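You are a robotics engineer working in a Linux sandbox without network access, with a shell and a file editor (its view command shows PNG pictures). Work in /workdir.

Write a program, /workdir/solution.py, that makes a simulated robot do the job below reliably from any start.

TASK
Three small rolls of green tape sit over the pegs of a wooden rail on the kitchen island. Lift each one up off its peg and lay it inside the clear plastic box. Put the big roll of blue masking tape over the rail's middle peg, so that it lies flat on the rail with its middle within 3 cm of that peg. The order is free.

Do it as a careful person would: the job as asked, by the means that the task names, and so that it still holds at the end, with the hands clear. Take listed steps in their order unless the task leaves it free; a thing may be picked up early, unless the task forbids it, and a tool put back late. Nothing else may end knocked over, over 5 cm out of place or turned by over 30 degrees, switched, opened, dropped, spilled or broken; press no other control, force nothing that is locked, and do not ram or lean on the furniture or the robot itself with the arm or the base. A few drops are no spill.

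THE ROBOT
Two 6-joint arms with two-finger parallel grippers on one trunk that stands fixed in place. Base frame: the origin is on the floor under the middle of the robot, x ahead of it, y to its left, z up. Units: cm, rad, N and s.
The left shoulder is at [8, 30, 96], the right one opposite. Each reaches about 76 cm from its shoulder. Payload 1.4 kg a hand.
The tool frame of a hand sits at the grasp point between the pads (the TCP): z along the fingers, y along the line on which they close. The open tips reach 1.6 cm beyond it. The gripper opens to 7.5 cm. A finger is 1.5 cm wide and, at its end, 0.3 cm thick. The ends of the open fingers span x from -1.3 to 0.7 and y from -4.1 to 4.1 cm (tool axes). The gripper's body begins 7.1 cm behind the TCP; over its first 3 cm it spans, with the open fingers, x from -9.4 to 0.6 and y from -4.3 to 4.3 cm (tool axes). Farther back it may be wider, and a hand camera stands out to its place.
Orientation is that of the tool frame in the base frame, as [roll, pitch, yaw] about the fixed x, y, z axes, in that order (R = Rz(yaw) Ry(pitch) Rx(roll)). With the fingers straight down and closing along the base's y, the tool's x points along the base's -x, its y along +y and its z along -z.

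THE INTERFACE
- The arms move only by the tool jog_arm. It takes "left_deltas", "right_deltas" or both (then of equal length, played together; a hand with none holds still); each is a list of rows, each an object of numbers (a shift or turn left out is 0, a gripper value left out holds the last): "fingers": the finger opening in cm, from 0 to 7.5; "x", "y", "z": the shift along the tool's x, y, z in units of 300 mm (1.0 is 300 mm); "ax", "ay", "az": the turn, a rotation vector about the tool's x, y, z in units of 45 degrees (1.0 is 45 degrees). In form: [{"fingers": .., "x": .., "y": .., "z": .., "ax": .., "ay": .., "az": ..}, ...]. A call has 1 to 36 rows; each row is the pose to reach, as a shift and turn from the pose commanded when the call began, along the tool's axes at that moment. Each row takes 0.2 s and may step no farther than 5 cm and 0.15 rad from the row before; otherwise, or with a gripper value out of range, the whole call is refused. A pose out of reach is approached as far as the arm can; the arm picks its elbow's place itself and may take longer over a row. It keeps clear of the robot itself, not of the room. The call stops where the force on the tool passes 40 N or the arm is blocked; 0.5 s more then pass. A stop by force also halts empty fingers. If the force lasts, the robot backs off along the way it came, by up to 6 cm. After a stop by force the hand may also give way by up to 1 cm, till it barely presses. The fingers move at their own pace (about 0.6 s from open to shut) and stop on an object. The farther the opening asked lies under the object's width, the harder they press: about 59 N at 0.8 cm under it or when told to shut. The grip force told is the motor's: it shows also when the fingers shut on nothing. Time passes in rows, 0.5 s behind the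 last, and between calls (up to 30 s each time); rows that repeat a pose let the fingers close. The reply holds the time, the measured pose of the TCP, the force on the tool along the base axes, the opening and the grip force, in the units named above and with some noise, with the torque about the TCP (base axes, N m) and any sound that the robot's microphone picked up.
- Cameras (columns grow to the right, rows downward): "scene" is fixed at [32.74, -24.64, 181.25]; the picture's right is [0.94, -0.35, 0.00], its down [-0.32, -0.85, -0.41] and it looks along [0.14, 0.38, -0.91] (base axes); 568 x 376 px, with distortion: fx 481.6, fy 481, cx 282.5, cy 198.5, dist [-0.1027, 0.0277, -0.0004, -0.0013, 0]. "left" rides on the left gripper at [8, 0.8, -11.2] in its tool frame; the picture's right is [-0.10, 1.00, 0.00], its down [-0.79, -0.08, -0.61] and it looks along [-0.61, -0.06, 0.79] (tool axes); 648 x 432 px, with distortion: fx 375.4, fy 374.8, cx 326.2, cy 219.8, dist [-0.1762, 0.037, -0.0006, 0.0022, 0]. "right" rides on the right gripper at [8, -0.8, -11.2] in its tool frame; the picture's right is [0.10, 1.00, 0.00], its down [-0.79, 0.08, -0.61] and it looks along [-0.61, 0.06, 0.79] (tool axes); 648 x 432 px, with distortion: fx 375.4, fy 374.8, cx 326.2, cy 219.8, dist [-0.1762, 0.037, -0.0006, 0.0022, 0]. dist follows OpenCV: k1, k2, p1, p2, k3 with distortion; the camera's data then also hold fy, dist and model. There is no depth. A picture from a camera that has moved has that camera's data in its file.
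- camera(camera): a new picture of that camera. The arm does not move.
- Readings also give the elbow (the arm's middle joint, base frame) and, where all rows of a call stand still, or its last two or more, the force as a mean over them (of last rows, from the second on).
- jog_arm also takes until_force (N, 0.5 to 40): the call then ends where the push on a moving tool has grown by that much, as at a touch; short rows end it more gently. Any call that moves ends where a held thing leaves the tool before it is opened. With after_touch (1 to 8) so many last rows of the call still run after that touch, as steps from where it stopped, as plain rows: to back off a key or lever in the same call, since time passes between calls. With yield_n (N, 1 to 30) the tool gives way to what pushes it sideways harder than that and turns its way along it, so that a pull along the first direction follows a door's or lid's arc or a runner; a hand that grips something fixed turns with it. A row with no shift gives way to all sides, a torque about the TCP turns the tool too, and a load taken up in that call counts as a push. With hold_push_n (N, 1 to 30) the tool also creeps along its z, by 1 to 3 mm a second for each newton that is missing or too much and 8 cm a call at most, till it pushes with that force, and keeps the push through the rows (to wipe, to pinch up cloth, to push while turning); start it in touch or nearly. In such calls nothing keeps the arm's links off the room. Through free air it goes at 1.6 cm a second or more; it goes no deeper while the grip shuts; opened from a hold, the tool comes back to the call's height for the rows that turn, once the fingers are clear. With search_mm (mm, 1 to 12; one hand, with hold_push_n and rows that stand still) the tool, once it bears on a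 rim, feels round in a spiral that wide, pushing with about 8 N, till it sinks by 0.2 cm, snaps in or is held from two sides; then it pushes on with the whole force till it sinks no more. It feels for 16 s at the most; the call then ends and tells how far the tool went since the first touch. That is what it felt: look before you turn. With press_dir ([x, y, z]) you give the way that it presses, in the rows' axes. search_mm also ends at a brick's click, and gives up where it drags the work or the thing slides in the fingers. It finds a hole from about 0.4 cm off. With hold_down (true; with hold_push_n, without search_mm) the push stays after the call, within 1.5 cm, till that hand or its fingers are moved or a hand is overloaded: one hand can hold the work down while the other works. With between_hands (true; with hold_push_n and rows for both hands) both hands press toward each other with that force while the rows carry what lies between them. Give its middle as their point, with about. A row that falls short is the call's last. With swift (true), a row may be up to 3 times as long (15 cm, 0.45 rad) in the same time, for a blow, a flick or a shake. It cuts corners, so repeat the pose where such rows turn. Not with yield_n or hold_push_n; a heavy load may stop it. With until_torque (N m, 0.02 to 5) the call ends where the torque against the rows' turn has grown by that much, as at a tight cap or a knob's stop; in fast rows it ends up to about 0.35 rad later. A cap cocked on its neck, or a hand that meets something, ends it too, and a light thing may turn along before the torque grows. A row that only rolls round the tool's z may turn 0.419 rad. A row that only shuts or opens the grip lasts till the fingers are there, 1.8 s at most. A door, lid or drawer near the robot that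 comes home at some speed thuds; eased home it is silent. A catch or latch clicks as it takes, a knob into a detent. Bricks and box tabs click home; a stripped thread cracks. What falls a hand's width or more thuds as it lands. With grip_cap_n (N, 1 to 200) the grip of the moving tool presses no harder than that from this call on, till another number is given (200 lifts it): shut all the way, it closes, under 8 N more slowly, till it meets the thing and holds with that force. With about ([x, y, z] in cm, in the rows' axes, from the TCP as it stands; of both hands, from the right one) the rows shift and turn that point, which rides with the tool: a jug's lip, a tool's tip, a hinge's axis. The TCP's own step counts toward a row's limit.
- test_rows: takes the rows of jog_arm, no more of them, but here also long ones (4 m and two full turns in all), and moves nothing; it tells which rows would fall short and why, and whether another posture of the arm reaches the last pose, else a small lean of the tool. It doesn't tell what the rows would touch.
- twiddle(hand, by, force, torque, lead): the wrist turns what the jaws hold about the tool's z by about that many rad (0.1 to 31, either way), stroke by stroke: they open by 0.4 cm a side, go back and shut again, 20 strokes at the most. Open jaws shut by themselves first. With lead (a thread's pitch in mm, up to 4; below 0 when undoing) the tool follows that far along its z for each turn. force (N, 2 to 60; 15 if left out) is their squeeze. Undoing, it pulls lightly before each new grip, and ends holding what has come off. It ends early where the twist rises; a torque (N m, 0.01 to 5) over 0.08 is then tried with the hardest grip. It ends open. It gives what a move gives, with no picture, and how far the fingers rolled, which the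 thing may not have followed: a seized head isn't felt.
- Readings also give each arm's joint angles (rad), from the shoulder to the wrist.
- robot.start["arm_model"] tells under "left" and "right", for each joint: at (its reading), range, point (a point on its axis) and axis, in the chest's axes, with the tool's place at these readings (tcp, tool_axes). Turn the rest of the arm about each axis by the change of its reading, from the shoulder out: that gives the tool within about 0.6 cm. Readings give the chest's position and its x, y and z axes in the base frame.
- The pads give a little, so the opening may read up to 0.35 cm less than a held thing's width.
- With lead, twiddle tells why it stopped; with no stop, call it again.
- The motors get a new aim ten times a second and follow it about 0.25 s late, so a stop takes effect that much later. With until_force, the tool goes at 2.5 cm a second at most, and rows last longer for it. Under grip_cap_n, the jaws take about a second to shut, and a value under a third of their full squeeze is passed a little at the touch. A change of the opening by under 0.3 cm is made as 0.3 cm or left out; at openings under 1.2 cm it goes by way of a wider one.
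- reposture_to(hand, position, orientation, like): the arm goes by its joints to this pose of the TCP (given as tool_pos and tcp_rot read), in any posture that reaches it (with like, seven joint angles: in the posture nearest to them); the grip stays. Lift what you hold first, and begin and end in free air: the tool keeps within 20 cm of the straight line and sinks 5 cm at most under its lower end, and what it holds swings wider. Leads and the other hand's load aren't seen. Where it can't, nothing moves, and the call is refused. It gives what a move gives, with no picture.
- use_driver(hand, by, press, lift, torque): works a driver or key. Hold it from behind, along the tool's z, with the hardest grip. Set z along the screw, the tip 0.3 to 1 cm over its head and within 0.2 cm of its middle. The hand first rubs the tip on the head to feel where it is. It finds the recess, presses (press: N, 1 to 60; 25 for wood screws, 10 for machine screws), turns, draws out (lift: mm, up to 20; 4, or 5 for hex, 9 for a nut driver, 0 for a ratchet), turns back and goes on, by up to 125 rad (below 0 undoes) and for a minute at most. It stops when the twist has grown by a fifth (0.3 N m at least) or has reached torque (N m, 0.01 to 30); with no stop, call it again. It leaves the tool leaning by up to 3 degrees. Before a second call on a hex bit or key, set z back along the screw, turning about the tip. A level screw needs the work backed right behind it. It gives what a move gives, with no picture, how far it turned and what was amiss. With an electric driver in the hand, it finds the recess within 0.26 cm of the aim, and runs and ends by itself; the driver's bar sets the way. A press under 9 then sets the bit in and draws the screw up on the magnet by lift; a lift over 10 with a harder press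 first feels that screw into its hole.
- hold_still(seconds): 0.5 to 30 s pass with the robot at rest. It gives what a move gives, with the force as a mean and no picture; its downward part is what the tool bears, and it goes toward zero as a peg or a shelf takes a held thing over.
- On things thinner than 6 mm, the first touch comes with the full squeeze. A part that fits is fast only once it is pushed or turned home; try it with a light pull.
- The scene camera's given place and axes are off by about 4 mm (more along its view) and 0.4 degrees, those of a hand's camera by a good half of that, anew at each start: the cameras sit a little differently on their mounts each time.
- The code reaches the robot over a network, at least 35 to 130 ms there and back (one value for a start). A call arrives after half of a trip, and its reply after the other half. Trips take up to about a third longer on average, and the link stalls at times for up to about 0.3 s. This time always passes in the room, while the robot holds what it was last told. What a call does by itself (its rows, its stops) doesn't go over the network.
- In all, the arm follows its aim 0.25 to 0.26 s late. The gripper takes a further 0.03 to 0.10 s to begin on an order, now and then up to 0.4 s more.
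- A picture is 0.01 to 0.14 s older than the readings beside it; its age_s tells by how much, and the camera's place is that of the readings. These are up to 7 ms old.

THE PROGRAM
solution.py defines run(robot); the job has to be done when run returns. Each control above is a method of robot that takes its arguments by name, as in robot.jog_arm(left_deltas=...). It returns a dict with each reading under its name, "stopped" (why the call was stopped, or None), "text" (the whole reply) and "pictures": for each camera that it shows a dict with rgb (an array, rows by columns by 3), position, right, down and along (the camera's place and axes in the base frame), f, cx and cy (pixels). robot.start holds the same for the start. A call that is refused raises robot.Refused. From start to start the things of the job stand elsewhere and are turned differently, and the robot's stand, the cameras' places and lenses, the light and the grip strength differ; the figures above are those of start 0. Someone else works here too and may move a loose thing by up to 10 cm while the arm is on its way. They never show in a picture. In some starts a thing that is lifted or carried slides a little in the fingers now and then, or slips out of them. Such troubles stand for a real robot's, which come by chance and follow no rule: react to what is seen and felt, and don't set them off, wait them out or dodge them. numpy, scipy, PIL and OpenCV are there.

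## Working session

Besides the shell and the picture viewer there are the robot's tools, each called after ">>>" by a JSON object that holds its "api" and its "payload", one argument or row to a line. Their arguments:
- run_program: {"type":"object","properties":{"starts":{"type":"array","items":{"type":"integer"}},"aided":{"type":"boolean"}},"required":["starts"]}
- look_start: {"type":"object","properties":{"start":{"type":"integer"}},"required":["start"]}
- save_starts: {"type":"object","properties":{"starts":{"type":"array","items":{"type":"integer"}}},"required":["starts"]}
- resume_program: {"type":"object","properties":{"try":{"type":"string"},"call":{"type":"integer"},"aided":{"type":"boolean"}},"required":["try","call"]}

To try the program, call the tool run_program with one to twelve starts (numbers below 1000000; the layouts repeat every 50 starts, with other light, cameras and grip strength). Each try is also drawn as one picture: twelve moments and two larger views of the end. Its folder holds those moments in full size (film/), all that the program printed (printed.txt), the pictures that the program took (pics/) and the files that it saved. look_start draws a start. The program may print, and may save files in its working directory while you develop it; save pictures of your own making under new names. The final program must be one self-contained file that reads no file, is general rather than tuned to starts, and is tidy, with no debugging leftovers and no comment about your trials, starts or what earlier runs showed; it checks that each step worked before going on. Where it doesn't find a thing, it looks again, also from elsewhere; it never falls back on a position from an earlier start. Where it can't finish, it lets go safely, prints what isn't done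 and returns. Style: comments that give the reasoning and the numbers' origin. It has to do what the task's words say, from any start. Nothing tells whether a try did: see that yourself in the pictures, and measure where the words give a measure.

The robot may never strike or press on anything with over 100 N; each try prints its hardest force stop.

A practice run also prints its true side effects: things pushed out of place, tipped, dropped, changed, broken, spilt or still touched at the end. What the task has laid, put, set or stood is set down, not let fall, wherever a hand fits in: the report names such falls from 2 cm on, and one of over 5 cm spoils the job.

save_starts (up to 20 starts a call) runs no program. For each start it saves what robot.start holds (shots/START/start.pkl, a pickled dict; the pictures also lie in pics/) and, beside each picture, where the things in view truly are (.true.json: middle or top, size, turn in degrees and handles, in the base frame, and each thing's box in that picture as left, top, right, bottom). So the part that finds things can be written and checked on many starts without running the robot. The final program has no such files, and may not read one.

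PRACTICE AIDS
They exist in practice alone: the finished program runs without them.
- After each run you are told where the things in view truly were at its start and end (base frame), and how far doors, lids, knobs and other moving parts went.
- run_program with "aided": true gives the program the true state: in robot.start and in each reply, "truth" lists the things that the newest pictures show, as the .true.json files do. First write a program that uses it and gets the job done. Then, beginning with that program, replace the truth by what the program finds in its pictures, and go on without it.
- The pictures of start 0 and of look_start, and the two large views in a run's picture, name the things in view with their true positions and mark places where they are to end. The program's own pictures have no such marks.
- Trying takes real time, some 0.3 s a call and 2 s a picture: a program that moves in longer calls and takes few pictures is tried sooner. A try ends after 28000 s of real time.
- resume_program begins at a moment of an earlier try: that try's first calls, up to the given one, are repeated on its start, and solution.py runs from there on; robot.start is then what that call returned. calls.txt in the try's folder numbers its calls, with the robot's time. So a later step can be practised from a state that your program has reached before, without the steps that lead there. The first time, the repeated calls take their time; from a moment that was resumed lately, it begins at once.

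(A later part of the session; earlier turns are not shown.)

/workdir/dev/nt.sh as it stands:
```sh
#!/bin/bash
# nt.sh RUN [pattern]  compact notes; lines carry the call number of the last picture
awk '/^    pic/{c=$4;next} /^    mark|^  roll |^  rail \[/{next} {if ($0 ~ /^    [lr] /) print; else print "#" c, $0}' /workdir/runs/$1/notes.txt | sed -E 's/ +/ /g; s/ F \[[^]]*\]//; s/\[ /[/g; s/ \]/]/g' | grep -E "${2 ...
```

>>> {"api": "run_program", "payload": {
  "starts": [40,47,49,48,24,10],
  "aided": true
}}

```text
start 40: the program ran to its end; ended at 604 s after 320 calls; force stops 0; side effects: none; picture: runs/023_start40/film.png
truly, at the start (base frame, cm): insulating tape middle [62.0, 17.7, 93.5], turned -90.0 degrees; food box top [43.1, -9.6, 89.2], turned 106.0 degrees; insulating tape middle [62.0, 1.7, 93.5], turned -90.0 degrees; insulating tape middle [62.0, 9.7, 93.5], turned -90.0 degrees; masking tape roll middle [51.0, 20.2, 90.6], turned -105.0 degrees; dowelled rail middle [62.0, 9.7, 90.7], turned -90.0 degrees; food box middle [43.1, -9.6, 91.8], turned 106.0 degrees; soft-face mallet middle [50.5, -26.8, 90.6], turned 0.0 degrees; dowel 1 middle [62.0, 17.7, 93.8], slid to 0.0 (shut -0.1, open 1.5); dowel 2 middle [62.0, 9.7, 93.8], slid to 0.0 (shut -0.1, open 1.5); dowel 3 middle [62.0, 1.7, 93.8], slid to 0.0 (shut -0.1, open 1.5)
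truly, at the end (base frame, cm): insulating tape middle [42.8, -3.2, 90.1], turned 160.0 degrees; food box top [45.0, -5.7, 89.2], turned 133.0 degrees; insulating tape middle [63.8, -10.4, 89.7], turned -93.0 degrees; insulating tape middle [47.7, -8.3, 90.1], turned -147.0 degrees; masking tape roll middle [62.0, 8.8, 94.4], turned -123.0 degrees; dowelled rail middle [62.0, 9.7, 90.7], turned -90.0 degrees; soft-face mallet middle [50.5, -26.8, 90.6], turned 0.0 degrees
truly, parts that move: dowel 1 slides from -1 (shut) to 15 (open) mm: 0 at the start, 0 to 0 on the way, 0 at the end; dowel 2 slides from -1 (shut) to 15 (open) mm: 0 at the start, 0 to 0 on the way, 0 at the end; dowel 3 slides from -1 (shut) to 15 (open) mm: 0 at the start, 0 to 0 on the way, 0 at the end
Looking again: the box isn't where it was expected.
Looking again: the fingers don't get down round the roll.
Looking again: the green roll isn't where it was expected.
Looking again: the green roll isn't where it was expected.
Looking again: no move can be made.
Looking again: no move can be made.
Looking again: no move can be made.
Looking again: no move can be made.
Looking again: no move can be made.
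Looking again: no move can be made.
Looking again: no move can be made.
Looking again: no move can be made.
Looking again: no move can be made.
Not done: a green roll isn't in the box.

start 47: the program ran to its end; ended at 443 s after 261 calls; force stops 0; side effects: none; picture: runs/023_start47/film.png
truly, at the start (base frame, cm): insulating tape middle [62.0, 4.9, 93.5], turned -90.0 degrees; food box top [47.9, -14.7, 89.2], turned 57.0 degrees; insulating tape middle [62.0, -11.1, 93.5], turned -90.0 degrees; insulating tape middle [62.0, -3.1, 93.5], turned -90.0 degrees; masking tape roll middle [44.6, 2.4, 90.6], turned 87.0 degrees; dowelled rail middle [62.0, -3.1, 90.7], turned -90.0 degrees; food box middle [47.9, -14.7, 91.8], turned 57.0 degrees; soft-face mallet middle [50.5, -39.6, 90.6], turned 0.0 degrees; dowel 3 middle [62.0, -11.1, 93.8], slid to 0.0 (shut -0.1, open 1.5); dowel 1 middle [62.0, 4.9, 93.8], slid to 0.0 (shut -0.1, open 1.5); dowel 2 middle [62.0, -3.1, 93.8], slid to 0.0 (shut -0.1, open 1.5)
truly, at the end (base frame, cm): insulating tape middle [46.3, -18.0, 90.1], turned 174.0 degrees; food box top [48.1, -14.7, 89.2], turned 58.0 degrees; insulating tape middle [50.2, -11.9, 90.1], turned -140.0 degrees; insulating tape middle [48.4, -14.9, 92.0], turned -91.0 degrees; masking tape roll middle [62.8, -2.2, 94.4], turned 78.0 degrees; dowelled rail middle [62.0, -3.1, 90.7], turned -90.0 degrees; soft-face mallet middle [50.5, -39.6, 90.6], turned 0.0 degrees; food box middle [48.1, -14.7, 91.8], turned 58.0 degrees
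truly, parts that move: dowel 3 slides from -1 (shut) to 15 (open) mm: 0 at the start, 0 to 0 on the way, 0 at the end; dowel 1 slides from -1 (shut) to 15 (open) mm: 0 at the start, 0 to 0 on the way, 0 at the end; dowel 2 slides from -1 (shut) to 15 (open) mm: 0 at the start, 0 to 0 on the way, 0 at the end
Done.

start 49: the program ran to its end; ended at 422 s after 248 calls; force stops 0; side effects: none; picture: runs/023_start49/film.png
truly, at the start (base frame, cm): insulating tape middle [62.0, 6.4, 93.5], turned -90.0 degrees; food box top [49.7, -12.2, 89.2], turned 111.0 degrees; insulating tape middle [62.0, -9.6, 93.5], turned -90.0 degrees; insulating tape middle [62.0, -1.6, 93.5], turned -90.0 degrees; masking tape roll middle [51.4, 12.2, 90.6], turned -125.0 degrees; dowelled rail middle [62.0, -1.6, 90.7], turned -90.0 degrees; food box middle [49.7, -12.2, 91.8], turned 111.0 degrees; soft-face mallet middle [50.5, -38.1, 90.6], turned 0.0 degrees; dowel 3 middle [62.0, -9.6, 93.8], slid to 0.0 (shut -0.1, open 1.5); dowel 1 middle [62.0, 6.4, 93.8], slid to 0.0 (shut -0.1, open 1.5); dowel 2 middle [62.0, -1.6, 93.8], slid to 0.0 (shut -0.1, open 1.5)
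truly, at the end (base frame, cm): insulating tape middle [51.1, -15.9, 90.1], turned -106.0 degrees; food box top [49.8, -12.3, 89.2], turned 111.0 degrees; insulating tape middle [48.8, -9.0, 90.1], turned -148.0 degrees; insulating tape middle [50.1, -12.3, 92.0], turned -52.0 degrees; masking tape roll middle [61.2, -1.7, 94.4], turned -144.0 degrees; dowelled rail middle [62.0, -1.6, 90.7], turned -90.0 degrees; soft-face mallet middle [50.5, -38.1, 90.6], turned 0.0 degrees; food box middle [49.8, -12.3, 91.8], turned 111.0 degrees
truly, parts that move: dowel 3 slides from -1 (shut) to 15 (open) mm: 0 at the start, 0 to 0 on the way, 0 at the end; dowel 1 slides from -1 (shut) to 15 (open) mm: 0 at the start, 0 to 0 on the way, 0 at the end; dowel 2 slides from -1 (shut) to 15 (open) mm: 0 at the start, 0 to 0 on the way, 0 at the end
Done.

start 48: the program ran to its end; ended at 392 s after 230 calls; force stops 0; side effects: none; picture: runs/023_start48/film.png
truly, at the start (base frame, cm): insulating tape middle [57.0, 27.6, 93.5], turned -90.0 degrees; food box top [41.2, 7.0, 89.2], turned 139.0 degrees; insulating tape middle [57.0, 11.6, 93.5], turned -90.0 degrees; insulating tape middle [57.0, 19.6, 93.5], turned -90.0 degrees; masking tape roll middle [40.5, 29.9, 90.6], turned 13.0 degrees; dowelled rail middle [57.0, 19.6, 90.7], turned -90.0 degrees; food box middle [41.2, 7.0, 91.8], turned 139.0 degrees; dowel 1 middle [57.0, 27.6, 93.8], slid to 0.0 (shut -0.1, open 1.5); dowel 2 middle [57.0, 19.6, 93.8], slid to 0.0 (shut -0.1, open 1.5)
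truly, at the end (base frame, cm): insulating tape middle [38.5, 9.8, 90.1], turned 16.0 degrees; food box top [41.3, 7.1, 89.2], turned 139.0 degrees; insulating tape middle [43.8, 5.0, 90.1], turned -14.0 degrees; insulating tape middle [41.1, 7.6, 92.0], turned -73.0 degrees; masking tape roll middle [57.0, 19.6, 94.4], turned -11.0 degrees; dowelled rail middle [57.0, 19.6, 90.7], turned -90.0 degrees; dowel 1 middle [57.0, 27.6, 93.8], slid to 0.0 (shut -0.1, open 1.5); dowel 2 middle [57.0, 19.6, 93.8], slid to 0.0 (shut -0.1, open 1.5); food box middle [41.3, 7.1, 91.8], turned 139.0 degrees
truly, parts that move: dowel 1 slides from -1 (shut) to 15 (open) mm: 0 at the start, 0 to 0 on the way, 0 at the end; dowel 2 slides from -1 (shut) to 15 (open) mm: 0 at the start, 0 to 0 on the way, 0 at the end; dowel 3 slides from -1 (shut) to 15 (open) mm: 0 at the start, 0 to 0 on the way, 0 at the end
Done.

start 24: the program ran to its end; ended at 398 s after 236 calls; force stops 0; side effects: none; picture: runs/023_start24/film.png
truly, at the start (base frame, cm): insulating tape middle [62.0, 17.8, 93.5], turned -90.0 degrees; food box top [43.0, -6.1, 89.2], turned -92.0 degrees; insulating tape middle [62.0, 1.8, 93.5], turned -90.0 degrees; insulating tape middle [62.0, 9.8, 93.5], turned -90.0 degrees; masking tape roll middle [42.6, 14.9, 90.6], turned -48.0 degrees; dowelled rail middle [62.0, 9.8, 90.7], turned -90.0 degrees; soft-face mallet middle [50.5, -26.7, 90.6], turned 0.0 degrees; food box middle [43.0, -6.1, 91.8], turned -92.0 degrees; dowel 1 middle [62.0, 17.8, 93.8], slid to 0.0 (shut -0.1, open 1.5); dowel 2 middle [62.0, 9.8, 93.8], slid to 0.0 (shut -0.1, open 1.5); dowel 3 middle [62.0, 1.8, 93.8], slid to 0.0 (shut -0.1, open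 1.5)
truly, at the end (base frame, cm): insulating tape middle [43.4, -9.5, 90.1], turned -83.0 degrees; food box top [43.5, -6.1, 89.2], turned -91.0 degrees; insulating tape middle [43.7, -2.5, 90.1], turned -132.0 degrees; insulating tape middle [43.8, -5.8, 92.0], turned -118.0 degrees; masking tape roll middle [62.2, 9.4, 94.4], turned -54.0 degrees; dowelled rail middle [62.0, 9.8, 90.7], turned -90.0 degrees; soft-face mallet middle [50.5, -26.7, 90.6], turned 0.0 degrees
truly, parts that move: dowel 1 slides from -1 (shut) to 15 (open) mm: 0 at the start, 0 to 0 on the way, 0 at the end; dowel 2 slides from -1 (shut) to 15 (open) mm: 0 at the start, 0 to 0 on the way, 0 at the end; dowel 3 slides from -1 (shut) to 15 (open) mm: 0 at the start, 0 to 0 on the way, 0 at the end
Done.

start 10: the program ran to its end; ended at 1343 s after 633 calls; force stops 0; side effects: fit e d1 insulating tape1 on the floor; food box was pushed out of place; fit e d1 insulating tape1 was dropped, not set down; food box was dropped, not set down; picture: runs/023_start10/film.png
truly, at the start (base frame, cm): insulating tape middle [62.0, 2.2, 93.5], turned -90.0 degrees; food box top [54.2, -26.7, 89.2], turned 174.0 degrees; insulating tape middle [62.0, -13.8, 93.5], turned -90.0 degrees; insulating tape middle [62.0, -5.8, 93.5], turned -90.0 degrees; masking tape roll middle [49.7, -4.5, 90.6], turned 99.0 degrees; dowelled rail middle [62.0, -5.8, 90.7], turned -90.0 degrees; food box middle [54.2, -26.7, 91.8], turned 174.0 degrees; soft-face mallet middle [50.5, -42.3, 90.6], turned 0.0 degrees
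truly, at the end (base frame, cm): insulating tape middle [24.5, -33.9, 0.9], turned 173.0 degrees; insulating tape middle [45.8, 0.5, 89.7], turned -92.0 degrees; insulating tape middle [55.8, -35.4, 89.7], turned -170.0 degrees; masking tape roll middle [62.1, -5.6, 94.4], turned 112.0 degrees; dowelled rail middle [62.0, -5.8, 90.7], turned -90.0 degrees; soft-face mallet middle [50.5, -42.3, 90.6], turned 1.0 degrees
truly, parts that move: dowel 1 slides from -1 (shut) to 15 (open) mm: 0 at the start, 0 to 0 on the way, 0 at the end; dowel 2 slides from -1 (shut) to 15 (open) mm: 0 at the start, 0 to 0 on the way, 0 at the end; dowel 3 slides from -1 (shut) to 15 (open) mm: 0 at the start, 0 to 0 on the way, 0 at the end
Looking again: the box isn't where it was expected.
Looking again: no move can be made.
Looking again: the roll has slipped out of the fingers.
Looking again: no move can be made.
Looking again: the box isn't where it was expected.
Looking again: no move can be made.
Looking again: the box isn't where it was expected.
Looking again: no move can be made.
Looking again: no move can be made.
Looking again: no move can be made.
Looking again: no move can be made.
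Looking again: no move can be made.
Not done: the box isn't found; a green roll isn't in the box; a green roll isn't in the box.
```

```bash
cd /workdir; dev/nt.sh 023_start10 'TRUTH|TAKE|LAY|TROUBLE|miss|box|hold|MISS' | cut -c1-260 | head -90
```

```text
#5 boxes 1.73/0.90 0.86/0.46 0.83/0.44
#5 TRUTH insu [62.0, 2.2, 93.5] y-90 t0 | insu [62.0, -13.8, 93.5] y-90 t0 | insu [62.0, -5.8, 93.5] y-90 t0 | mask [49.7, -4.5, 90.6] y99 t0 | dowe [62.0, -5.8, 90.7] y-90 t0 | food [54.2, -26.7, 91.8] y174 t0 |
#8 TAKE left green roll [62.28 1.83 93.55] cost 1.67 hold [-0.69 0. 0.98] pitch 50.00 az -36.58 goal [50. 6. 88.85]
#13 grasp miss [-0.02 0.01 -0.02]
#19 hold [0.67 -0.05 0.04] [0.04 0.] 0.80 gap 6.04
#19 LAY [50. 6. 88.85] cost 1.70 tilt 10.00 az -28.60
#22 hold [0.21 0.01 -0.03] [0. 0.] 0.84 gap 5.92
#22 lay miss [0.15 -0.01 -0.23] lag [-0.15 0.06 0.51]
#32 boxes 1.91/0.84 0.91/0.47 0.79/0.40
#32 TRUTH insu [49.7, 6.6, 89.7] y-81 t0 | insu [62.0, -13.8, 93.5] y-90 t0 | insu [62.0, -5.8, 93.5] y-90 t0 | mask [49.7, -4.5, 90.6] y99 t0 | dowe [62.0, -5.8, 90.7] y-90 t0 | food [54.2, -26.7, 91.8] y174 t0 |
#35 TAKE right green roll [49.93 6.23 89.8] cost 1.09 hold [-0.66 2.3 1.11] pitch 40.00 az 49.52 goal [57.99 -27.48 89.2]
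#40 grasp miss [-0.05 0.02 -0.19]
#51 hold [-0.2 0.15 0.24] [-0.03 -0.01] 1.00 gap 1.58
#51 LAY [57.99 -27.48 89.2] cost 0.98 tilt 0.00 az 42.79
#54 hold [-0.02 -0.01 0.07] [-0.04 0.01] 1.00 gap 1.55
#54 box seen [-0.05 -0.12 -0.03] -0.75 0.96
#54 LAY [57.93 -27.65 89.2] cost 0.99 tilt 0.00 az 42.61
#57 hold [0.06 -0.01 0.02] [-0. -0.] 1.00 gap 1.55
#57 box seen [0.05 0.17 -0.02] 0.20 0.92
#57 lay miss [0.19 -0.39 0.08] lag [0.12 -0. 1.95]
#73 boxes 0.62/0.19 0.66/0.24 0.67/0.32
#73 TRUTH insu [22.7, -46.7, 102.2] y-177 t9 | insu [62.0, -13.8, 93.5] y-90 t0 | insu [62.0, -5.8, 93.5] y-90 t0 | mask [49.7, -4.5, 90.6] y99 t0 | dowe [62.0, -5.8, 90.7] y-90 t0 | food [23.2, -43.3, 104.2] y88 t9 |
#73 MISSING ['the box']
#76 boxes 0.60/0.24 0.29/0.00 0.48/0.19
#76 MISSING ['the box']
#79 boxes 0.70/0.25 0.45/0.00 0.38/0.00
#79 MISSING ['the box']
#82 boxes 0.66/0.26 0.63/0.26 0.62/0.26
#82 MISSING ['the box']
#86 boxes 0.32/0.00 0.57/0.27 0.53/0.23
#86 MISSING ['the box']
#89 boxes 0.62/0.19 0.79/0.40 0.34/0.00
#89 MISSING ['the box']
#92 boxes 0.91/0.57 0.53/0.19 0.33/0.00
#96 TAKE right green roll [62.34 -14.22 93.55] cost 0.49 hold [-0.64 0. 1.04] pitch 45.00 az 35.65 goal [54. -24. 88.85]
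#101 grasp miss [-0. 0.05 -0.23]
#109 hold [0.17 -0.04 0.3] [-0. 0.] 0.97 gap 6.08
#109 LAY [54. -24. 88.85] cost 0.36 tilt 0.00 az 7.14
#112 hold [-0. 0.02 -0.] [0. 0.] 1.00 gap 6.08
#112 lay miss [1.02 -0.11 -0.01] lag [0.87 0.03 1.88]
#127 boxes 0.88/0.37 0.76/0.27 0.62/0.28
#127 TRUTH insu [24.5, -33.9, 0.9] y173 t180 | insu [54.4, -23.6, 89.7] y-119 t0 | insu [62.0, -5.8, 93.5] y-90 t0 | mask [49.7, -4.5, 90.6] y99 t0 | dowe [62.0, -5.8, 90.7] y-90 t0 |
#127 MISSING ['the box']
#130 boxes 0.56/0.20 0.30/0.00 0.28/0.00
#130 MISSING ['the box']
#133 boxes 0.46/0.00 0.76/0.30 0.68/0.28
#133 MISSING ['the box']
#136 boxes 0.67/0.29 0.61/0.25 0.62/0.26
#136 MISSING ['the box']
#140 boxes 0.47/0.15 0.31/0.00 0.29/0.00
#140 MISSING ['the box']
#143 boxes 0.59/0.22 0.66/0.31 0.46/0.12
#143 MISSING ['the box']
#146 boxes 0.89/0.56 0.49/0.18 0.31/0.00
#150 TAKE right green roll [54.7 -24.06 89.8] cost 0.08 hold [-0.59 -2.3 1.28] pitch 25.00 az 6.96 goal [48.99 -5.28 89.2]
#155 grasp miss [-0.1 0.03 0.12]
#162 hold [-0.11 0.02 -0.3] [0.01 -0.] 1.00 gap 1.43
#162 LAY [48.99 -5.28 89.2] cost 0.03 tilt 0.00 az 9.90
#165 hold [-0.01 -0.02 0.] [-0. -0.01] 0.92 gap 1.43
#165 box seen [-0.49 0.99 -1.04] -0.68 0.21
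#166 box from above [0. 0. 0.] 0.00
#166 TROUBLE the box isn't where it was expected
#167 boxes 0.44/0.00 0.62/0.30 0.50/0.20
#167 LAY [52. -26. 88.85] cost 0.46 tilt 0.00 az 4.98
#170 hold [0.05 -0.01 0.01] [-0. -0.] 1.00 gap 1.43
#170 lay miss [0.32 -0.01 0.03] lag [0.03 0.15 1.83]
#186 boxes 0.84/0.28 0.78/0.26 0.78/0.42
#186 TRUTH insu [24.5, -33.9, 0.9] y173 t180 | insu [51.9, -25.6, 89.7] y-118 t0 | insu [62.0, -5.8, 93.5] y-90 t0 | mask [49.7, -4.5, 90.6] y99 t0 | dowe [62.0, -5.8, 90.7] y-90 t0 |
#186 MISSING ['the box']
#189 boxes 0.56/0.21 0.29/0.00 0.29/0.00
#189 MISSING ['the box']
#192 boxes 0.81/0.35 0.45/0.00 0.65/0.22
#192 MISSING ['the box']
#195 boxes 0.60/0.23 0.75/0.39 0.35/0.00
#195 MISSING ['the box']
#199 boxes 0.32/0.00 0.32/0.00 0.44/0.13
#199 MISSING ['the box']
#202 boxes 0.58/0.22 0.68/0.32 0.36/0.00
#202 MISSING ['the box']
#205 boxes 0.53/0.17 0.56/0.20 0.54/0.19
#205 TROUBLE no move can be made
#207 boxes 0.86/0.46 0.77/0.41 0.71/0.40
#207 TRUTH insu [24.5, -33.9, 0.9] y173 t180 | insu [51.9, -25.6, 89.7] y-118 t0 | insu [62.0, -5.8, 93.5] y-90 t0 | mask [49.7, -4.5, 90.6] y99 t0 | dowe [62.0, -5.8, 90.7] y-90 t0 |
#207 MISSING ['the box']
#210 boxes 0.55/0.18 0.28/0.00 0.40/0.13
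#210 MISSING ['the box']
#213 boxes 0.47/0.00 0.78/0.33 0.69/0.29
#213 MISSING ['the box']
#216 boxes 0.69/0.30 0.63/0.27 0.50/0.15
#216 MISSING ['the box']
```

View /workdir/runs/023_start10/film.png

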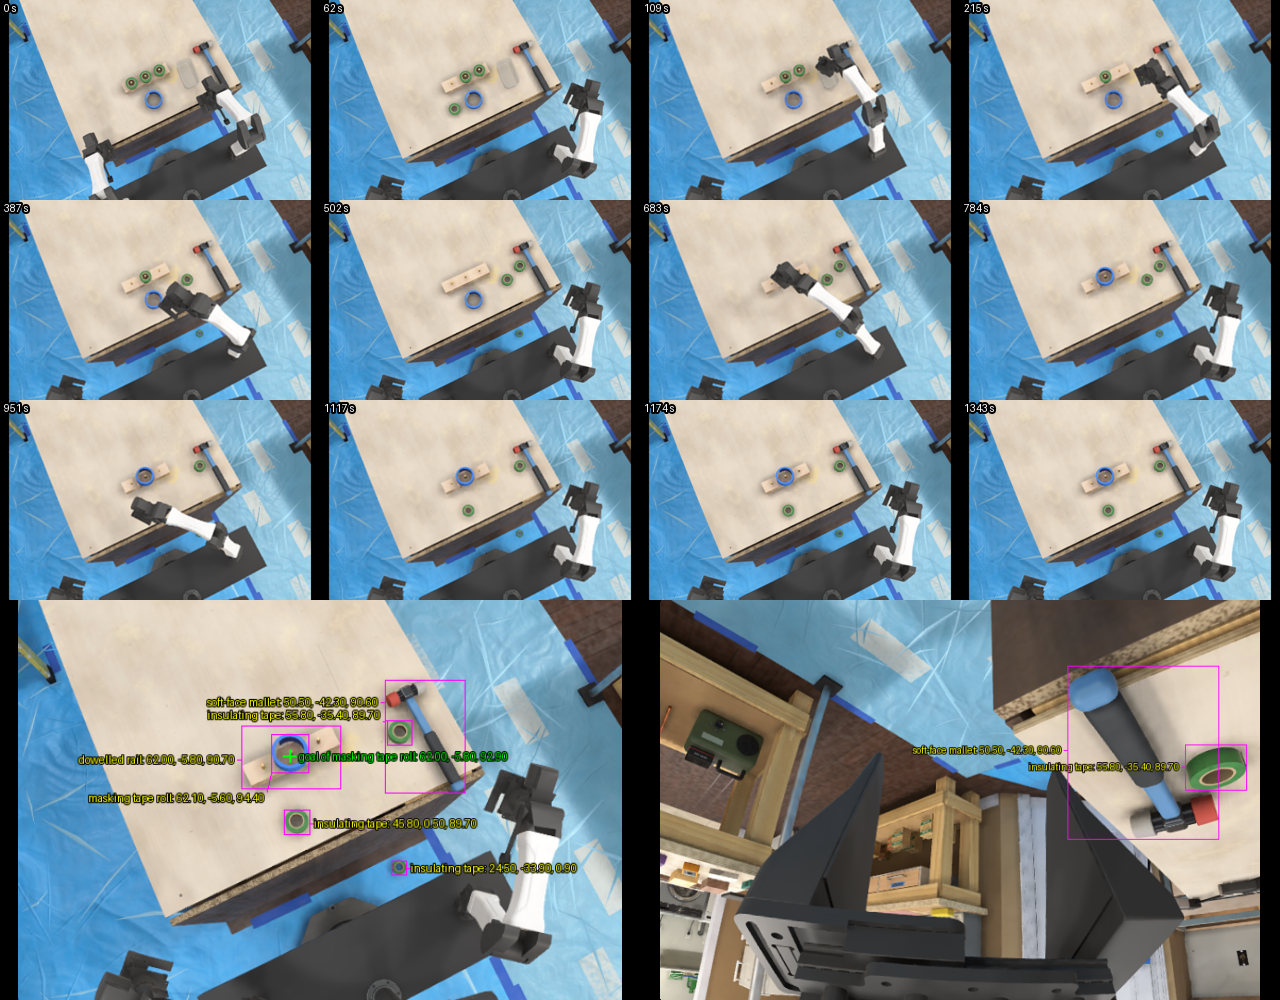

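```bash
cd /workdir; dev/nt.sh 023_start10 | awk '/^#54 hold/{p=1} /^#73 TRUTH/{exit} p' | cut -c1-220; ls runs/023_start10/pics | sed -n 1,40p | tr '\n' ' '; ls runs/023_start10/film; sed -n 55,75p runs/023_start10/calls.txt | cut -c1-200
```

```text
#54 hold [-0.02 -0.01 0.07] [-0.04 0.01] 1.00 gap 1.55
#54 box seen [-0.05 -0.12 -0.03] -0.75 0.96
#54 LAY [57.93 -27.65 89.2] cost 0.99 tilt 0.00 az 42.61
 r 8 at [56.09 -26.5 99.46] lag [-0.09 -0.19 0.36] gap 1.55 
#57 learn 0.69 [1. 1. 1.] [-0.64 1.27 -1.81 2.63 -0.54 1.7] [0.37 -0.52 0.1]
#57 hold [0.06 -0.01 0.02] [-0. -0.] 1.00 gap 1.55
#57 box seen [0.05 0.17 -0.02] 0.20 0.92
 r 2 at [56.23 -26.07 99.3] lag [-0.05 -0.07 0.59] gap 1.55 
 r 4 at [56.23 -26.12 97.11] lag [-0.12 0.01 0.39] gap 1.55 
 r 4 at [56.35 -26.12 95.] lag [-0.07 0.09 0.28] gap 1.55 
 r 4 at [56.27 -26.22 92.5] lag [-0.1 0.08 -0.22] gap 1.55 
 r 6 at [56.47 -26.34 91.16] lag [0.08 -0.06 0.3] gap 1.55 
 r 3 at [56.51 -26.28 91.13] lag [0.1 0.01 0.77] gap 1.55 
 r 3 at [56.52 -26.27 91.08] lag [0.08 0.03 1.18] gap 1.55 
 r 3 at [56.58 -26.29 91.06] lag [0.13 0.02 1.57] gap 1.55 
 r 2 at [56.59 -26.32 91.04] lag [0.12 -0. 1.95] gap 1.55 
#57 lay miss [0.19 -0.39 0.08] lag [0.12 -0. 1.95]
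 r 2 at [56.4 -26.3 91.12] lag [-0.14 0.02 0.46] gap 1.55 
 r 5 at [56.45 -26.37 91.16] lag [-0.09 -0.05 0.5] gap 2.11 
 r 10 at [55.75 -26.21 98.63] lag [-0.32 -0.06 -0.38] gap 2.11 
 r 2 at [55.63 -26.4 98.78] lag [-0.01 -0.21 -1.06] gap 2.14 
 r 2 at [55.28 -26.4 99.34] lag [-0.17 -0.01 -1.21] gap 2.14 
 r 22 at [23.87 -46. 103.77] lag [-0.13 -0. -0.24] gap 2.20 
#73 boxes 0.62/0.19 0.66/0.24 0.67/0.32
000_left.json 000_left.png 000_right.json 000_right.png 000_scene.json 000_scene.png 007_scene.json 007_scene.png 011_left.json 011_left.png 017_left.json 017_left.png 025_left.json 025_left.png 028_left.json 028_left.png 042_scene.json 042_scene.png 046_right.json 046_right.png 052_right.json 052_right.png 066_right.json 066_right.png 070_right.json 070_right.png 074_right.json 074_right.png 094_scene.json 094_scene.png 097_left.json 097_left.png 101_left.json 101_left.png 105_left.json 105_left.png 110_right.json 110_right.png 113_right.json 113_right.png 00_0s.png
01_62s.png
02_109s.png
03_215s.png
04_387s.png
05_502s.png
06_683s.png
07_784s.png
08_951s.png
09_1117s.png
10_1174s.png
11_1343s.png
55 102.0 s jog_arm
56 103.3 s hold_still
57 103.4 s camera
58 104.8 s jog_arm
59 106.1 s jog_arm
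60 107.5 s jog_arm
61 108.8 s jog_arm
62 110.6 s jog_arm
63 111.7 s jog_arm
64 112.9 s jog_arm
65 114.0 s jog_arm
66 115.0 s jog_arm
67 115.9 s jog_arm
68 122.3 s jog_arm
69 124.9 s jog_arm
70 125.8 s jog_arm
71 126.8 s jog_arm
72 132.4 s jog_arm
73 132.5 s camera
74 137.5 s jog_arm
75 138.9 s hold_still
```

```bash
cd /workdir; cat dev/pics.py; dev/nt.sh 023_start40 'TRUTH|TAKE|LAY|TROUBLE|miss|box |hold|MISS|confirm' | cut -c1-240 | head -100
```

```text
# pics.py RUN cols width call...   montage of the pictures taken at these calls
import sys,re,glob; sys.path.insert(0,'/workdir/dev'); from mont import mont
def files(run):
    calls=[int(m) for m in re.findall(r'pic \w+ call (\d+)',open(f'/workdir/runs/{run}/notes.txt').read())]
    return dict(zip(calls,[f for f in sorted(glob.glob(f'/workdir/runs/{run}/pics/*.png')) if not f.split('/')[-1].startswith('000')]))
if __name__=='__main__':
    fs=[]
    for a in sys.argv[3:]:
        if 'start' in a: F=files(a)
        else: fs.append(F[int(a)])
    w=int(sys.argv[2]); mont(fs,'/workdir/out/m.png',int(sys.argv[1]),w,w*2//3)
#5 TRUTH insu [62.0, 17.7, 93.5] y-90 t0 | insu [62.0, 1.7, 93.5] y-90 t0 | insu [62.0, 9.7, 93.5] y-90 t0 | mask [51.0, 20.2, 90.6] y-105 t0 | dowe [62.0, 9.7, 90.7] y-90 t0 |
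#8 confirm [62.12 1.67 93.6] [0.09 -0.04 0.05] [0. 0.] 0.98
#8 TAKE right green roll [62.02 1.7 93.55] cost 1.46 hold [-0.78 0. 0.85] pitch 60.00 az 39.50 goal [60. -12. 88.85]
#13 confirm [62.13 1.61 93.66] [0.02 -0.05 0.06] [0.01 0.01] 0.90
#13 grasp miss [0.11 0. -0.25]
#23 hold [-0.13 0.01 0.26] [0.01 -0.] 1.00 gap 6.05
#23 LAY [60. -12. 88.85] cost 1.34 tilt 10.00 az 38.72
#26 hold [-0.02 0.03 0.04] [-0. 0.] 1.00 gap 6.05
#26 lay miss [0.58 -0.2 0.01] lag [0.76 0.16 1.78]
#45 TRUTH insu [62.0, 17.7, 93.5] y-90 t0 | insu [61.4, -11.7, 89.7] y-91 t0 | insu [62.0, 9.7, 93.5] y-90 t0 | mask [51.0, 20.2, 90.6] y-105 t0 | dowe [62.0, 9.7, 90.7] y-90 t0 | food [43.1, -9.6, 91.8] y106 t0 |
#48 confirm [61.37 -11.72 89.83] [0.06 -0.03 0.03] [0. 0.] 0.99
#48 TAKE right green roll [61.31 -11.68 89.8] cost 0.86 hold [-0.67 -2.3 1.06] pitch 45.00 az 28.32 goal [42.17 -6.16 89.2]
#53 confirm [61.43 -11.68 89.86] [0.06 0.03 0.02] [0.01 0.] 0.99
#57 confirm [61.41 -11.64 89.82] [-0.03 0.04 -0.03] [0.01 0.01] 0.99
#57 grasp miss [-0.03 0.03 0.26]
#64 hold [0.01 -0.06 -0.49] [0.01 -0.] 0.99 gap 1.51
#64 LAY [42.17 -6.16 89.2] cost 0.42 tilt 10.00 az 43.54
#67 hold [0.08 0.01 0.26] [-0.04 -0.03] 1.00 gap 1.48
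#67 box seen [0. 0. 0.] 0.00 0.00
#68 box from above [0.76 0.82 -0.22] 0.19
#68 TROUBLE the box isn't where it was expected
#69 LAY [56. -12. 88.85] cost 0.44 tilt 0.00 az 29.80
#72 hold [-0.02 -0.03 -0.07] [0. 0.] 1.00 gap 1.48
#72 lay miss [-0.28 0.07 -0.25] lag [-0.34 -0.15 0.82]
#85 TRUTH insu [62.0, 17.7, 93.5] y-90 t0 | insu [57.1, -11.8, 89.7] y-102 t0 | insu [62.0, 9.7, 93.5] y-90 t0 | mask [51.0, 20.2, 90.6] y-105 t0 | dowe [62.0, 9.7, 90.7] y-90 t0 |
#88 confirm [57.04 -11.8 89.83] [-0.05 -0.04 0.03] [-0. 0.] 1.00
#88 TAKE right green roll [57.1 -11.76 89.8] cost 0.57 hold [-0.66 -2.3 1.11] pitch 40.00 az 29.65 goal [42.47 -2.89 89.2]
#93 confirm [57.45 -11.67 89.76] [0.4 0.14 -0.07] [0.01 -0.] 1.00
#97 confirm [57.3 -11.7 89.8] [-0.15 -0.03 0.04] [0.01 0.] 0.99
#101 confirm [57.48 -11.56 89.92] [0.18 0.14 0.12] [0.02 0.01] 0.95
#101 grasp miss [-0.42 0.12 2.16]
#101 TROUBLE the fingers don't get down round the roll
#107 TRUTH insu [62.0, 17.7, 93.5] y-90 t0 | insu [59.8, -11.3, 89.7] y-97 t0 | insu [62.0, 9.7, 93.5] y-90 t0 | mask [51.0, 20.2, 90.6] y-105 t0 | dowe [62.0, 9.7, 90.7] y-90 t0 | food [44.8, -5.5, 91.8] y133 t0 |
#110 confirm [62.11 17.74 93.6] [0.03 0.07 0.05] [0. 0.] 0.94
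#110 TAKE left green roll [62.08 17.68 93.55] cost 1.40 hold [-0.64 0. 1.04] pitch 45.00 az -42.39 goal [58. 30. 88.85]
#114 confirm [62.07 17.79 93.6] [-0.03 0.05 -0.] [0. 0.] 0.90
#114 grasp miss [0.09 0.03 -0.15]
#119 hold [0.02 0.03 0.17] [-0.02 -0.01] 0.97 gap 5.94
#119 LAY [58. 30. 88.85] cost 1.25 tilt 0.00 az -20.00
#122 hold [-0.01 -0.05 0.01] [0. -0.] 1.00 gap 5.94
#122 lay miss [0.14 0.11 -0.15] lag [0.03 -0.06 0.63]
#135 TRUTH insu [58.0, 30.2, 89.7] y-67 t0 | insu [59.8, -11.3, 89.7] y-97 t0 | insu [62.0, 9.7, 93.5] y-90 t0 | mask [51.0, 20.2, 90.6] y-105 t0 | dowe [62.0, 9.7, 90.7] y-90 t0 |
#138 confirm [59.72 -11.3 89.8] [0. 0. 0.] [0. 0.] 0.00
#138 TROUBLE the green roll isn't where it was expected
#140 TRUTH insu [58.0, 30.2, 89.7] y-67 t0 | insu [59.8, -11.3, 89.7] y-97 t0 | insu [62.0, 9.7, 93.5] y-90 t0 | mask [51.0, 20.2, 90.6] y-105 t0 | dowe [62.0, 9.7, 90.7] y-90 t0 | food [44.8, -5.5, 91.8] y133 t0 |
#143 confirm [57.98 -11.5 89.56] [-1.74 -0.2 -0.24] [0.01 0.01] 0.71
#143 TAKE right green roll [59.72 -11.29 89.8] cost 1.68 hold [-0.68 -2.3 1.] pitch 50.00 az 29.19 goal [42.51 -2.9 89.2]
#147 confirm [59.01 -11.3 92.25] [1.03 0.2 2.69] [-0.09 -0.02] 0.95
#150 confirm [60.3 -10.1 92.61] [1.29 1.2 0.36] [0.13 0.08] 0.40
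#150 TROUBLE the green roll isn't where it was expected
#154 TRUTH insu [58.0, 30.2, 89.7] y-67 t0 | insu [63.8, -10.4, 89.7] y-93 t0 | insu [62.0, 9.7, 93.5] y-90 t0 | mask [51.0, 20.2, 90.6] y-105 t0 | dowe [62.0, 9.7, 90.7] y-90 t0 | food [44.8, -5.5, 91.8] y133 t0 |
#157 confirm [62.05 9.72 93.55] [0. 0.03 -0.] [-0. 0.] 0.93
#157 TAKE left green roll [62.05 9.69 93.55] cost 1.43 hold [-0.64 0. 1.04] pitch 45.00 az -19.92 goal [52. 8. 88.85]
#162 confirm [62.03 9.83 93.62] [-0.02 0.12 0.08] [0. 0.] 0.87
#166 confirm [62.02 9.84 93.61] [-0.01 0. -0.02] [0. 0.] 0.84
#166 grasp miss [0.18 0.04 -0.18]
#172 hold [-0.14 0.03 0.27] [0.01 0.] 0.96 gap 6.01
#172 LAY [52. 8. 88.85] cost 1.34 tilt 0.00 az -15.56
#175 hold [0.02 -0.02 0.03] [-0. -0.] 0.95 gap 6.01
#175 lay miss [0.82 -0.09 0.17] lag [0.41 -0.55 1.64]
#189 TRUTH insu [58.0, 30.2, 89.7] y-67 t0 | insu [63.8, -10.4, 89.7] y-93 t0 | insu [52.9, 7.3, 89.7] y-86 t0 | mask [51.0, 20.2, 90.6] y-105 t0 | dowe [62.0, 9.7, 90.7] y-90 t0 |
#192 confirm [52.86 7.44 89.86] [-0.11 0.13 0.06] [-0.01 0.01] 0.91
#192 TAKE left green roll [52.97 7.31 89.8] cost 1.17 hold [-0.64 -2.3 1.17] pitch 35.00 az -35.78 goal [47.2 -8.06 89.2]
#197 confirm [52.86 7.48 89.88] [-0. 0.04 0.02] [-0. 0.] 0.93
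#197 grasp miss [0.06 0.2 0.05]
#204 hold [-0.19 -0.09 0.1] [0. 0.] 0.97 gap 1.51
#204 LAY [47.2 -8.06 89.2] cost 1.25 tilt 10.00 az -103.10
#207 hold [-0.16 0.06 0.03] [-0. 0.] 1.00 gap 1.51
#207 box seen [-0.51 0.01 0.21] 0.73 0.58
#207 LAY [47.2 -8.06 89.2] cost 1.31 tilt 10.00 az -103.10
#210 hold [0.02 -0. -0.03] [0. -0.] 1.00 gap 1.51
#210 box seen [-0.09 -0.32 -0.03] -1.73 0.50
#210 lay miss [0.05 0.29 0.21] lag [-0.07 -0.28 1.72]
#223 TRUTH insu [58.0, 30.2, 89.7] y-67 t0 | insu [63.8, -10.4, 89.7] y-93 t0 | insu [47.6, -8.3, 90.1] y-147 t0 | mask [51.0, 20.2, 90.6] y-105 t0 | dowe [62.0, 9.7, 90.7] y-90 t0 |
#226 confirm [58.2 30.22 89.71] [0.09 0.05 -0.09] [-0.01 -0.] 0.93
#226 TAKE left green roll [58.11 30.18 89.8] cost 1.73 hold [-0.59 2.3 1.28] pitch 25.00 az 10.19 goal [42.59 -3.08 89.2]
#231 confirm [58.1 30.19 89.85] [-0.1 -0.03 0.14] [0. 0.] 0.87
#231 grasp miss [0.11 0.12 0.01]
#237 hold [-0.04 -0.03 -0.13] [0. 0.] 0.94 gap 1.48
#237 LAY [42.59 -3.08 89.2] cost 1.59 tilt 20.00 az -122.70
#240 hold [-0.21 0.08 0.06] [-0.01 0.01] 0.88 gap 1.44
#240 box seen [-0.45 0.09 0.09] -0.93 0.84
#240 LAY [42.18 -2.95 89.2] cost 1.59 tilt 20.00 az -122.91
#243 hold [-0.01 0.03 -0.01] [-0. -0.] 0.94 gap 1.44
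#243 box seen [-0.05 0.06 -0.07] 0.23 0.86
#243 lay miss [-0.08 0.3 0.05] lag [-0.17 -0.43 1.86]
#257 TRUTH insu [42.8, -3.2, 90.1] y160 t0 | insu [63.8, -10.4, 89.7] y-93 t0 | insu [47.7, -8.3, 90.1] y-147 t0 | mask [51.0, 20.2, 90.6] y-105 t0 | dowe [62.0, 9.7, 90.7] y-90 t0 |
#260 confirm [51.08 20.3 90.67] [-0.02 0.06 0.02] [0. 0.] 1.00
#260 TAKE left blue roll [51.1 20.23 90.65] cost 0.24 hold [-0.18 -4.15 1.06] pitch 45.00 az -12.22 goal [61.8 9.3 92.6]
#265 confirm [51.09 20.27 90.69] [0.01 -0.03 0.02] [0. 0.] 0.99
#265 grasp miss [-0.09 0.08 -0.09]
#272 hold [0.24 -0.22 0.21] [-0.04 -0.02] 0.74 gap 1.22
#272 LAY [61.8 9.3 92.6] cost 0.04 tilt 0.00 az -30.35
#275 hold [0.32 -0.24 0.23] [-0.04 -0.02] 0.72 gap 1.22
#275 lay miss [0.41 0.08 0.] lag [-0.21 -0.46 1.61]
#291 TRUTH insu [42.8, -3.2, 90.1] y160 t0 | insu [63.8, -10.4, 89.7] y-93 t0 | insu [47.7, -8.3, 90.1] y-147 t0 | mask [62.0, 8.8, 94.4] y-123 t0 | dowe [62.0, 9.7, 90.7] y-90 t0 |
#291 TROUBLE no move can be made
#292 TRUTH insu [42.8, -3.2, 90.1] y160 t0 | insu [63.8, -10.4, 89.7] y-93 t0 | insu [47.7, -8.3, 90.1] y-147 t0 | mask [62.0, 8.8, 94.4] y-123 t0 | dowe [62.0, 9.7, 90.7] y-90 t0 |
#292 TROUBLE no move can be made
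#293 TRUTH insu [42.8, -3.2, 90.1] y160 t0 | insu [63.8, -10.4, 89.7] y-93 t0 | insu [47.7, -8.3, 90.1] y-147 t0 | mask [62.0, 8.8, 94.4] y-123 t0 | dowe [62.0, 9.7, 90.7] y-90 t0 |
```

```bash
cd /workdir; awk '/^    pic/{c=$4} {print "#" c, $0}' runs/023_start40/notes.txt | sed -E 's/ +/ /g; s/ F \[[^]]*\]//; s/\[ /[/g; s/ \]/]/g' | awk '/^#85 TRUTH/{p=1} /^#107 TRUTH/{exit} p' | cut -c1-200;  awk '/^    pic/{c=$4} {print "#" c, $0}' runs/023_start40/notes.txt | sed -E 's/ +/ /g; s/ F \[[^]]*\]//; s/\[ /[/g; s/ \]/]/g' | awk '/^#135 TRUTH/{p=1} /^#154 TRUTH/{exit} p' | cut -c1-200
```

```text
#85 TRUTH insu [62.0, 17.7, 93.5] y-90 t0 | insu [57.1, -11.8, 89.7] y-102 t0 | insu [62.0, 9.7, 93.5] y-90 t0 | mask [51.0, 20.2, 90.6] y-105 t0 | dowe [62.0, 9.7, 90.7] y-90 t0 |
#85 !! stops so far: 2
#85 r 23 at [51.12 -18.65 103.37] lag [-0.29 -0.12 1.31] gap 7.49 
#85 !! stops so far: 2
#88 pic right call 88
#88 mark g [57.1 -11.76 89.8] [-0.12 0.22 0.1] [-0. -0.] 1.00
#88 mark g [62.05 9.7 93.55] [0.35 0.67 -0.03] [0. -0.01] 0.88
#88 learn 0.47 [1. 0.97] [0.35 -5.44 8.28 -11.12 1.46 0.79] [-3.09 -0.33 -0.41]
#88 confirm [57.04 -11.8 89.83] [-0.05 -0.04 0.03] [-0. 0.] 1.00
#88 TAKE right green roll [57.1 -11.76 89.8] cost 0.57 hold [-0.66 -2.3 1.11] pitch 40.00 az 29.65 goal [42.47 -2.89 89.2]
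#88 !! stops so far: 2
#88 r 11 at [57.58 -14.26 100.03] lag [-0.09 -0.15 0.63] gap 4.18 
#88 !! stops so far: 2
#88 r 4 at [56.25 -14.56 94.84] lag [0.06 -0.26 1.24] gap 4.18 
#88 !! stops so far: 2
#88 r 2 at [57.05 -14.29 92.66] lag [-0.89 -0.56 -0.3] gap 4.18 
#88 !! stops so far: 2
#93 pic right call 93
#93 mark g [57.1 -11.76 89.8] [2.46 0.38 -0.02] [0. 0.01] 1.00
#93 mark g [62.05 9.7 93.55] [-0. 0.14 -0.23] [0.02 0.07] 0.69
#93 mark g [62.07 17.68 93.55] [0.19 0.8 -0.09] [-0.02 -0.02] 0.69
#93 learn 4.86 [0.89 0.69 0.94] [0.58 -8. 14.01 -14.44 3.19 4.23] [-4.56 -0.28 0.14]
#93 confirm [57.45 -11.67 89.76] [0.4 0.14 -0.07] [0.01 -0.] 1.00
#93 !! stops so far: 2
#93 r 3 at [59.6 -13. 94.78] lag [-0.7 -0.21 -0.26] gap 4.18 
#93 !! stops so far: 2
#93 r 2 at [57.23 -14.31 95.58] lag [0. 0.03 1.25] gap 4.18 
#93 !! stops so far: 2
#97 pic right call 97
#97 mark g [57.1 -11.76 89.8] [0.56 0.01 0.09] [0.02 -0.01] 1.00
#97 mark g [62.05 9.7 93.55] [-0.6 -0.71 0.36] [0.01 -0.04] 0.68
#97 mark g [62.07 17.68 93.55] [1.2 2.93 0.06] [-0.02 -0.05] 0.49
#97 learn 1.96 [0.94 0.83] [0.71 -8.26 14.44 -14.81 4.37 4.63] [-5.02 0.01 0.07]
#97 confirm [57.3 -11.7 89.8] [-0.15 -0.03 0.04] [0.01 0.] 0.99
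#97 !! stops so far: 2
#97 r 2 at [58.54 -13.67 92.5] lag [-0.73 -0.11 -1.29] gap 4.18 
#97 !! stops so far: 2
#97 r 3 at [58.41 -14.01 97.69] lag [0.32 0.14 1.9] gap 4.18 
#97 !! stops so far: 2
#101 pic right call 101
#101 mark g [57.1 -11.76 89.8] [1.44 0.47 0.67] [0.01 0.] 0.96
#101 mark g [62.05 9.7 93.55] [0.72 -0.14 0.7] [0.01 -0.] 0.83
#101 mark g [62.07 17.68 93.55] [1.56 0.35 0.69] [-0.01 -0.02] 0.55
#101 learn 3.28 [0.81 0.94] [0.68 -6.39 10.96 -12.61 4.59 4.69] [-6.29 -0.19 -0.39]
#101 confirm [57.48 -11.56 89.92] [0.18 0.14 0.12] [0.02 0.01] 0.95
#101 !! right hand out of reach, approached as far as the arm can: row 3 (row 3: the arm can't take that pose from this posture; short by 0.4 cm and 0.017 rad)
#101 !! stops so far: 2
#101 r 4 at [57.54 -14.07 92.98] lag [-0.78 -0.32 -0.18] gap 4.18 SHORT
#101 !! stops so far: 2
#101 r 3 at [57.62 -13.99 93.2] lag [0.99 0.13 2.26] gap 4.18 
#101 grasp miss [-0.42 0.12 2.16]
#101 TROUBLE the fingers don't get down round the roll
#101 !! right hand out of reach, approached as far as the arm can: row 5 (row 5: the arm can't take that pose from this posture; short by 0.8 cm and 0.0 rad)
#101 !! stops so far: 2
#101 r 8 at [58.2 -13.8 94.62] lag [-0.3 -0.09 -2.78] gap 4.18 SHORT
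#101 !! stops so far: 2
#101 r 6 at [57.91 -13.82 100.39] lag [0.1 0.03 0.77] gap 4.18 
#101 !! stops so far: 3
#101 !! stopped in row 24 (right hand): the arm was blocked; the commanded pose is now the measured one
#101 r 24 at [23.42 -45.66 102.44] lag [-0.46 0.3 -1.39] gap 7.49 stopped in row 24 (right hand): the arm was blocked; the commanded pose is now the measured one SHORT
#107 pic scene call 107
#107 boxes 1.98/0.98 0.99/0.52 0.91/0.51
#107 rail [61.8 9.3 92.6] 90.00 2.60 box [44.86 -5.48 94.7] 132.63 0.98
#107 roll green roll [59.72 -11.3 89.8] [0. 0. 1.] 1.00
#107 roll green roll [62.06 9.7 93.55] [0. 0. 1.] 0.91
#107 roll green roll [62.08 17.68 93.55] [0. 0. 1.] 0.82
#107 roll green roll [65.68 14.91 89.8] [0. 0. 1.] 0.16
#107 roll green roll [58.96 13.66 93.55] [0. 0. 1.] 0.16
#107 roll blue roll [51.09 20.24 90.65] [0. 0. 1.] 0.89
#135 TRUTH insu [58.0, 30.2, 89.7] y-67 t0 | insu [59.8, -11.3, 89.7] y-97 t0 | insu [62.0, 9.7, 93.5] y-90 t0 | mask [51.0, 20.2, 90.6] y-105 t0 | dowe [62.0, 9.7, 90.7] y-90 t0 |
#135 !! stops so far: 4
#135 !! stopped in row 21 (right hand): the arm was blocked; the commanded pose is now the measured one
#135 r 21 at [51.25 -14.72 99.5] lag [-0.4 -0.57 -2.44] gap 7.49 stopped in row 21 (right hand): the arm was blocked; the commanded pose is now the measured one SHORT
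#135 !! stops so far: 4
#138 pic right call 138
#138 mark g [59.72 -11.3 89.8] [0.19 2.47 1.38] [-0.02 -0.05] 0.00
#138 mark g [62.05 9.69 93.55] [-0.12 2.27 2.52] [-0.02 -0.05] 0.00
#138 confirm [59.72 -11.3 89.8] [0. 0. 0.] [0. 0.] 0.00
#138 TROUBLE the green roll isn't where it was expected
#138 !! stops so far: 5
#138 !! stopped in row 21 (right hand): the arm was blocked; the commanded pose is now the measured one
#138 r 21 at [24.08 -46.14 102.97] lag [0.19 -0.18 -0.99] gap 7.49 stopped in row 21 (right hand): the arm was blocked; the commanded pose is now the measured one SHORT
#140 pic scene call 140
#140 boxes 2.01/1.00 1.03/0.56 0.99/0.57
#140 rail [61.8 9.3 92.6] 90.00 2.73 box [44.86 -5.49 94.7] 132.25 1.00
#140 roll green roll [59.72 -11.29 89.8] [0. 0. 1.] 1.00
#140 roll green roll [62.05 9.69 93.55] [0. 0. 1.] 0.89
#140 roll green roll [58.11 30.17 89.8] [0. 0. 1.] 0.83
#140 roll blue roll [51.09 20.24 90.65] [0. 0. 1.] 0.90
#140 TRUTH insu [58.0, 30.2, 89.7] y-67 t0 | insu [59.8, -11.3, 89.7] y-97 t0 | insu [62.0, 9.7, 93.5] y-90 t0 | mask [51.0, 20.2, 90.6] y-105 t0 | dowe [62.0, 9.7, 90.7] y-90 t0 | food [44.8, -5.5, 9
#140 !! stops so far: 5
#140 r 21 at [52.09 -17.37 101.93] lag [-0.38 -0.05 -0.09] gap 7.49 
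#140 !! stops so far: 5
#143 pic right call 143
#143 mark g [62.05 9.69 93.55] [-2.91 -0.9 -4.3] [0.11 0.01] 0.95
#143 mark b [51.09 20.24 90.65] [-2.33 -0.04 -3.43] [0.11 0.02] 0.94
#143 learn 2.37 [0.98 0.98] [0.45 -9.75 14.65 -19.07 3.63 3.83] [-5.75 -0.18 0.12]
#143 confirm [57.98 -11.5 89.56] [-1.74 -0.2 -0.24] [0.01 0.01] 0.71
#143 TAKE right green roll [59.72 -11.29 89.8] cost 1.68 hold [-0.68 -2.3 1.] pitch 50.00 az 29.19 goal [42.51 -2.9 89.2]
#143 !! stops so far: 5
#143 r 10 at [58.32 -13.83 101.22] lag [-0.06 0.03 1.9] gap 4.25 
#143 !! stops so far: 5
#143 r 5 at [57.07 -14.15 98.17] lag [1.24 0.39 6.] gap 4.25 
#143 !! stops so far: 5
#147 pic right call 147
#147 mark g [59.72 -11.29 89.8] [-0.7 0. 2.45] [-0.09 -0.02] 0.94
#147 mark g [62.05 9.69 93.55] [-1.37 -0.5 3.16] [-0.1 -0.02] 1.00
#147 mark g [58.11 30.17 89.8] [-0.95 -0.09 3.42] [-0.07 -0.03] 0.00
#147 learn 5.78 [0.96 0.92] [-0.07 -5.83 9.1 -12.63 3.3 3.5] [-4.95 0.33 -0.32]
#147 confirm [59.01 -11.3 92.25] [1.03 0.2 2.69] [-0.09 -0.02] 0.95
#147 !! right hand out of reach, approached as far as the arm can: row 3 (row 3: the arm is stretched; short by 0.6 cm and 0.0 rad)
#147 !! stops so far: 5
#147 r 4 at [62.54 -12.73 96.31] lag [-0.65 -0.33 0.45] gap 4.25 SHORT
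#147 !! stops so far: 5
#150 pic right call 150
#150 mark g [59.72 -11.29 89.8] [-0.09 -0.47 -1.02] [0. 0.01] 0.00
#150 mark g [62.05 9.69 93.55] [0.42 -0.5 -1.19] [0. 0.01] 0.00
#150 confirm [60.3 -10.1 92.61] [1.29 1.2 0.36] [0.13 0.08] 0.40
#150 TROUBLE the green roll isn't where it was expected
#150 !! right hand out of reach, approached as far as the arm can: row 1 (row 1: the arm is stretched; short by 0.8 cm and 0.0 rad)
#150 !! stops so far: 6
#150 !! stopped in row 2 (right hand): the arm was blocked; the commanded pose is now the measured one
#150 r 7 at [63.12 -12.62 98.74] lag [-0.37 -0.12 -3.12] gap 4.25 stopped in row 2 (right hand): the arm was blocked; the commanded pose is now the measured one SHORT
#150 !! stops so far: 7
#150 !! stopped in row 2 (right hand): the arm was blocked; the commanded pose is now the measured one
#150 r 2 at [63.28 -12.61 101.34] lag [0.33 0.06 1.7] gap 4.25 stopped in row 2 (right hand): the arm was blocked; the commanded pose is now the measured one SHORT
#150 !! stops so far: 7
#150 r 25 at [23.92 -45.55 103.47] lag [-0.1 0.41 -0.39] gap 7.45 
#154 pic scene call 154
#154 boxes 1.99/0.99 0.91/0.42 0.94/0.51
#154 rail [61.8 9.3 92.6] 90.00 2.60 box [44.86 -5.47 94.7] 132.35 0.99
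#154 roll green roll [63.77 -10.35 89.8] [0. 0. 1.] 0.99
#154 roll green roll [62.05 9.69 93.55] [0. 0. 1.] 0.91
#154 roll green roll [58.11 30.17 89.8] [0. 0. 1.] 0.80
#154 roll blue roll [51.09 20.23 90.65] [0. 0. 1.] 0.88
```

```bash
cd /workdir; python3 dev/pics.py 3 520 023_start40 88 93 97 101 138 143 147 150 023_start10 57
```

```text
(no output)
```

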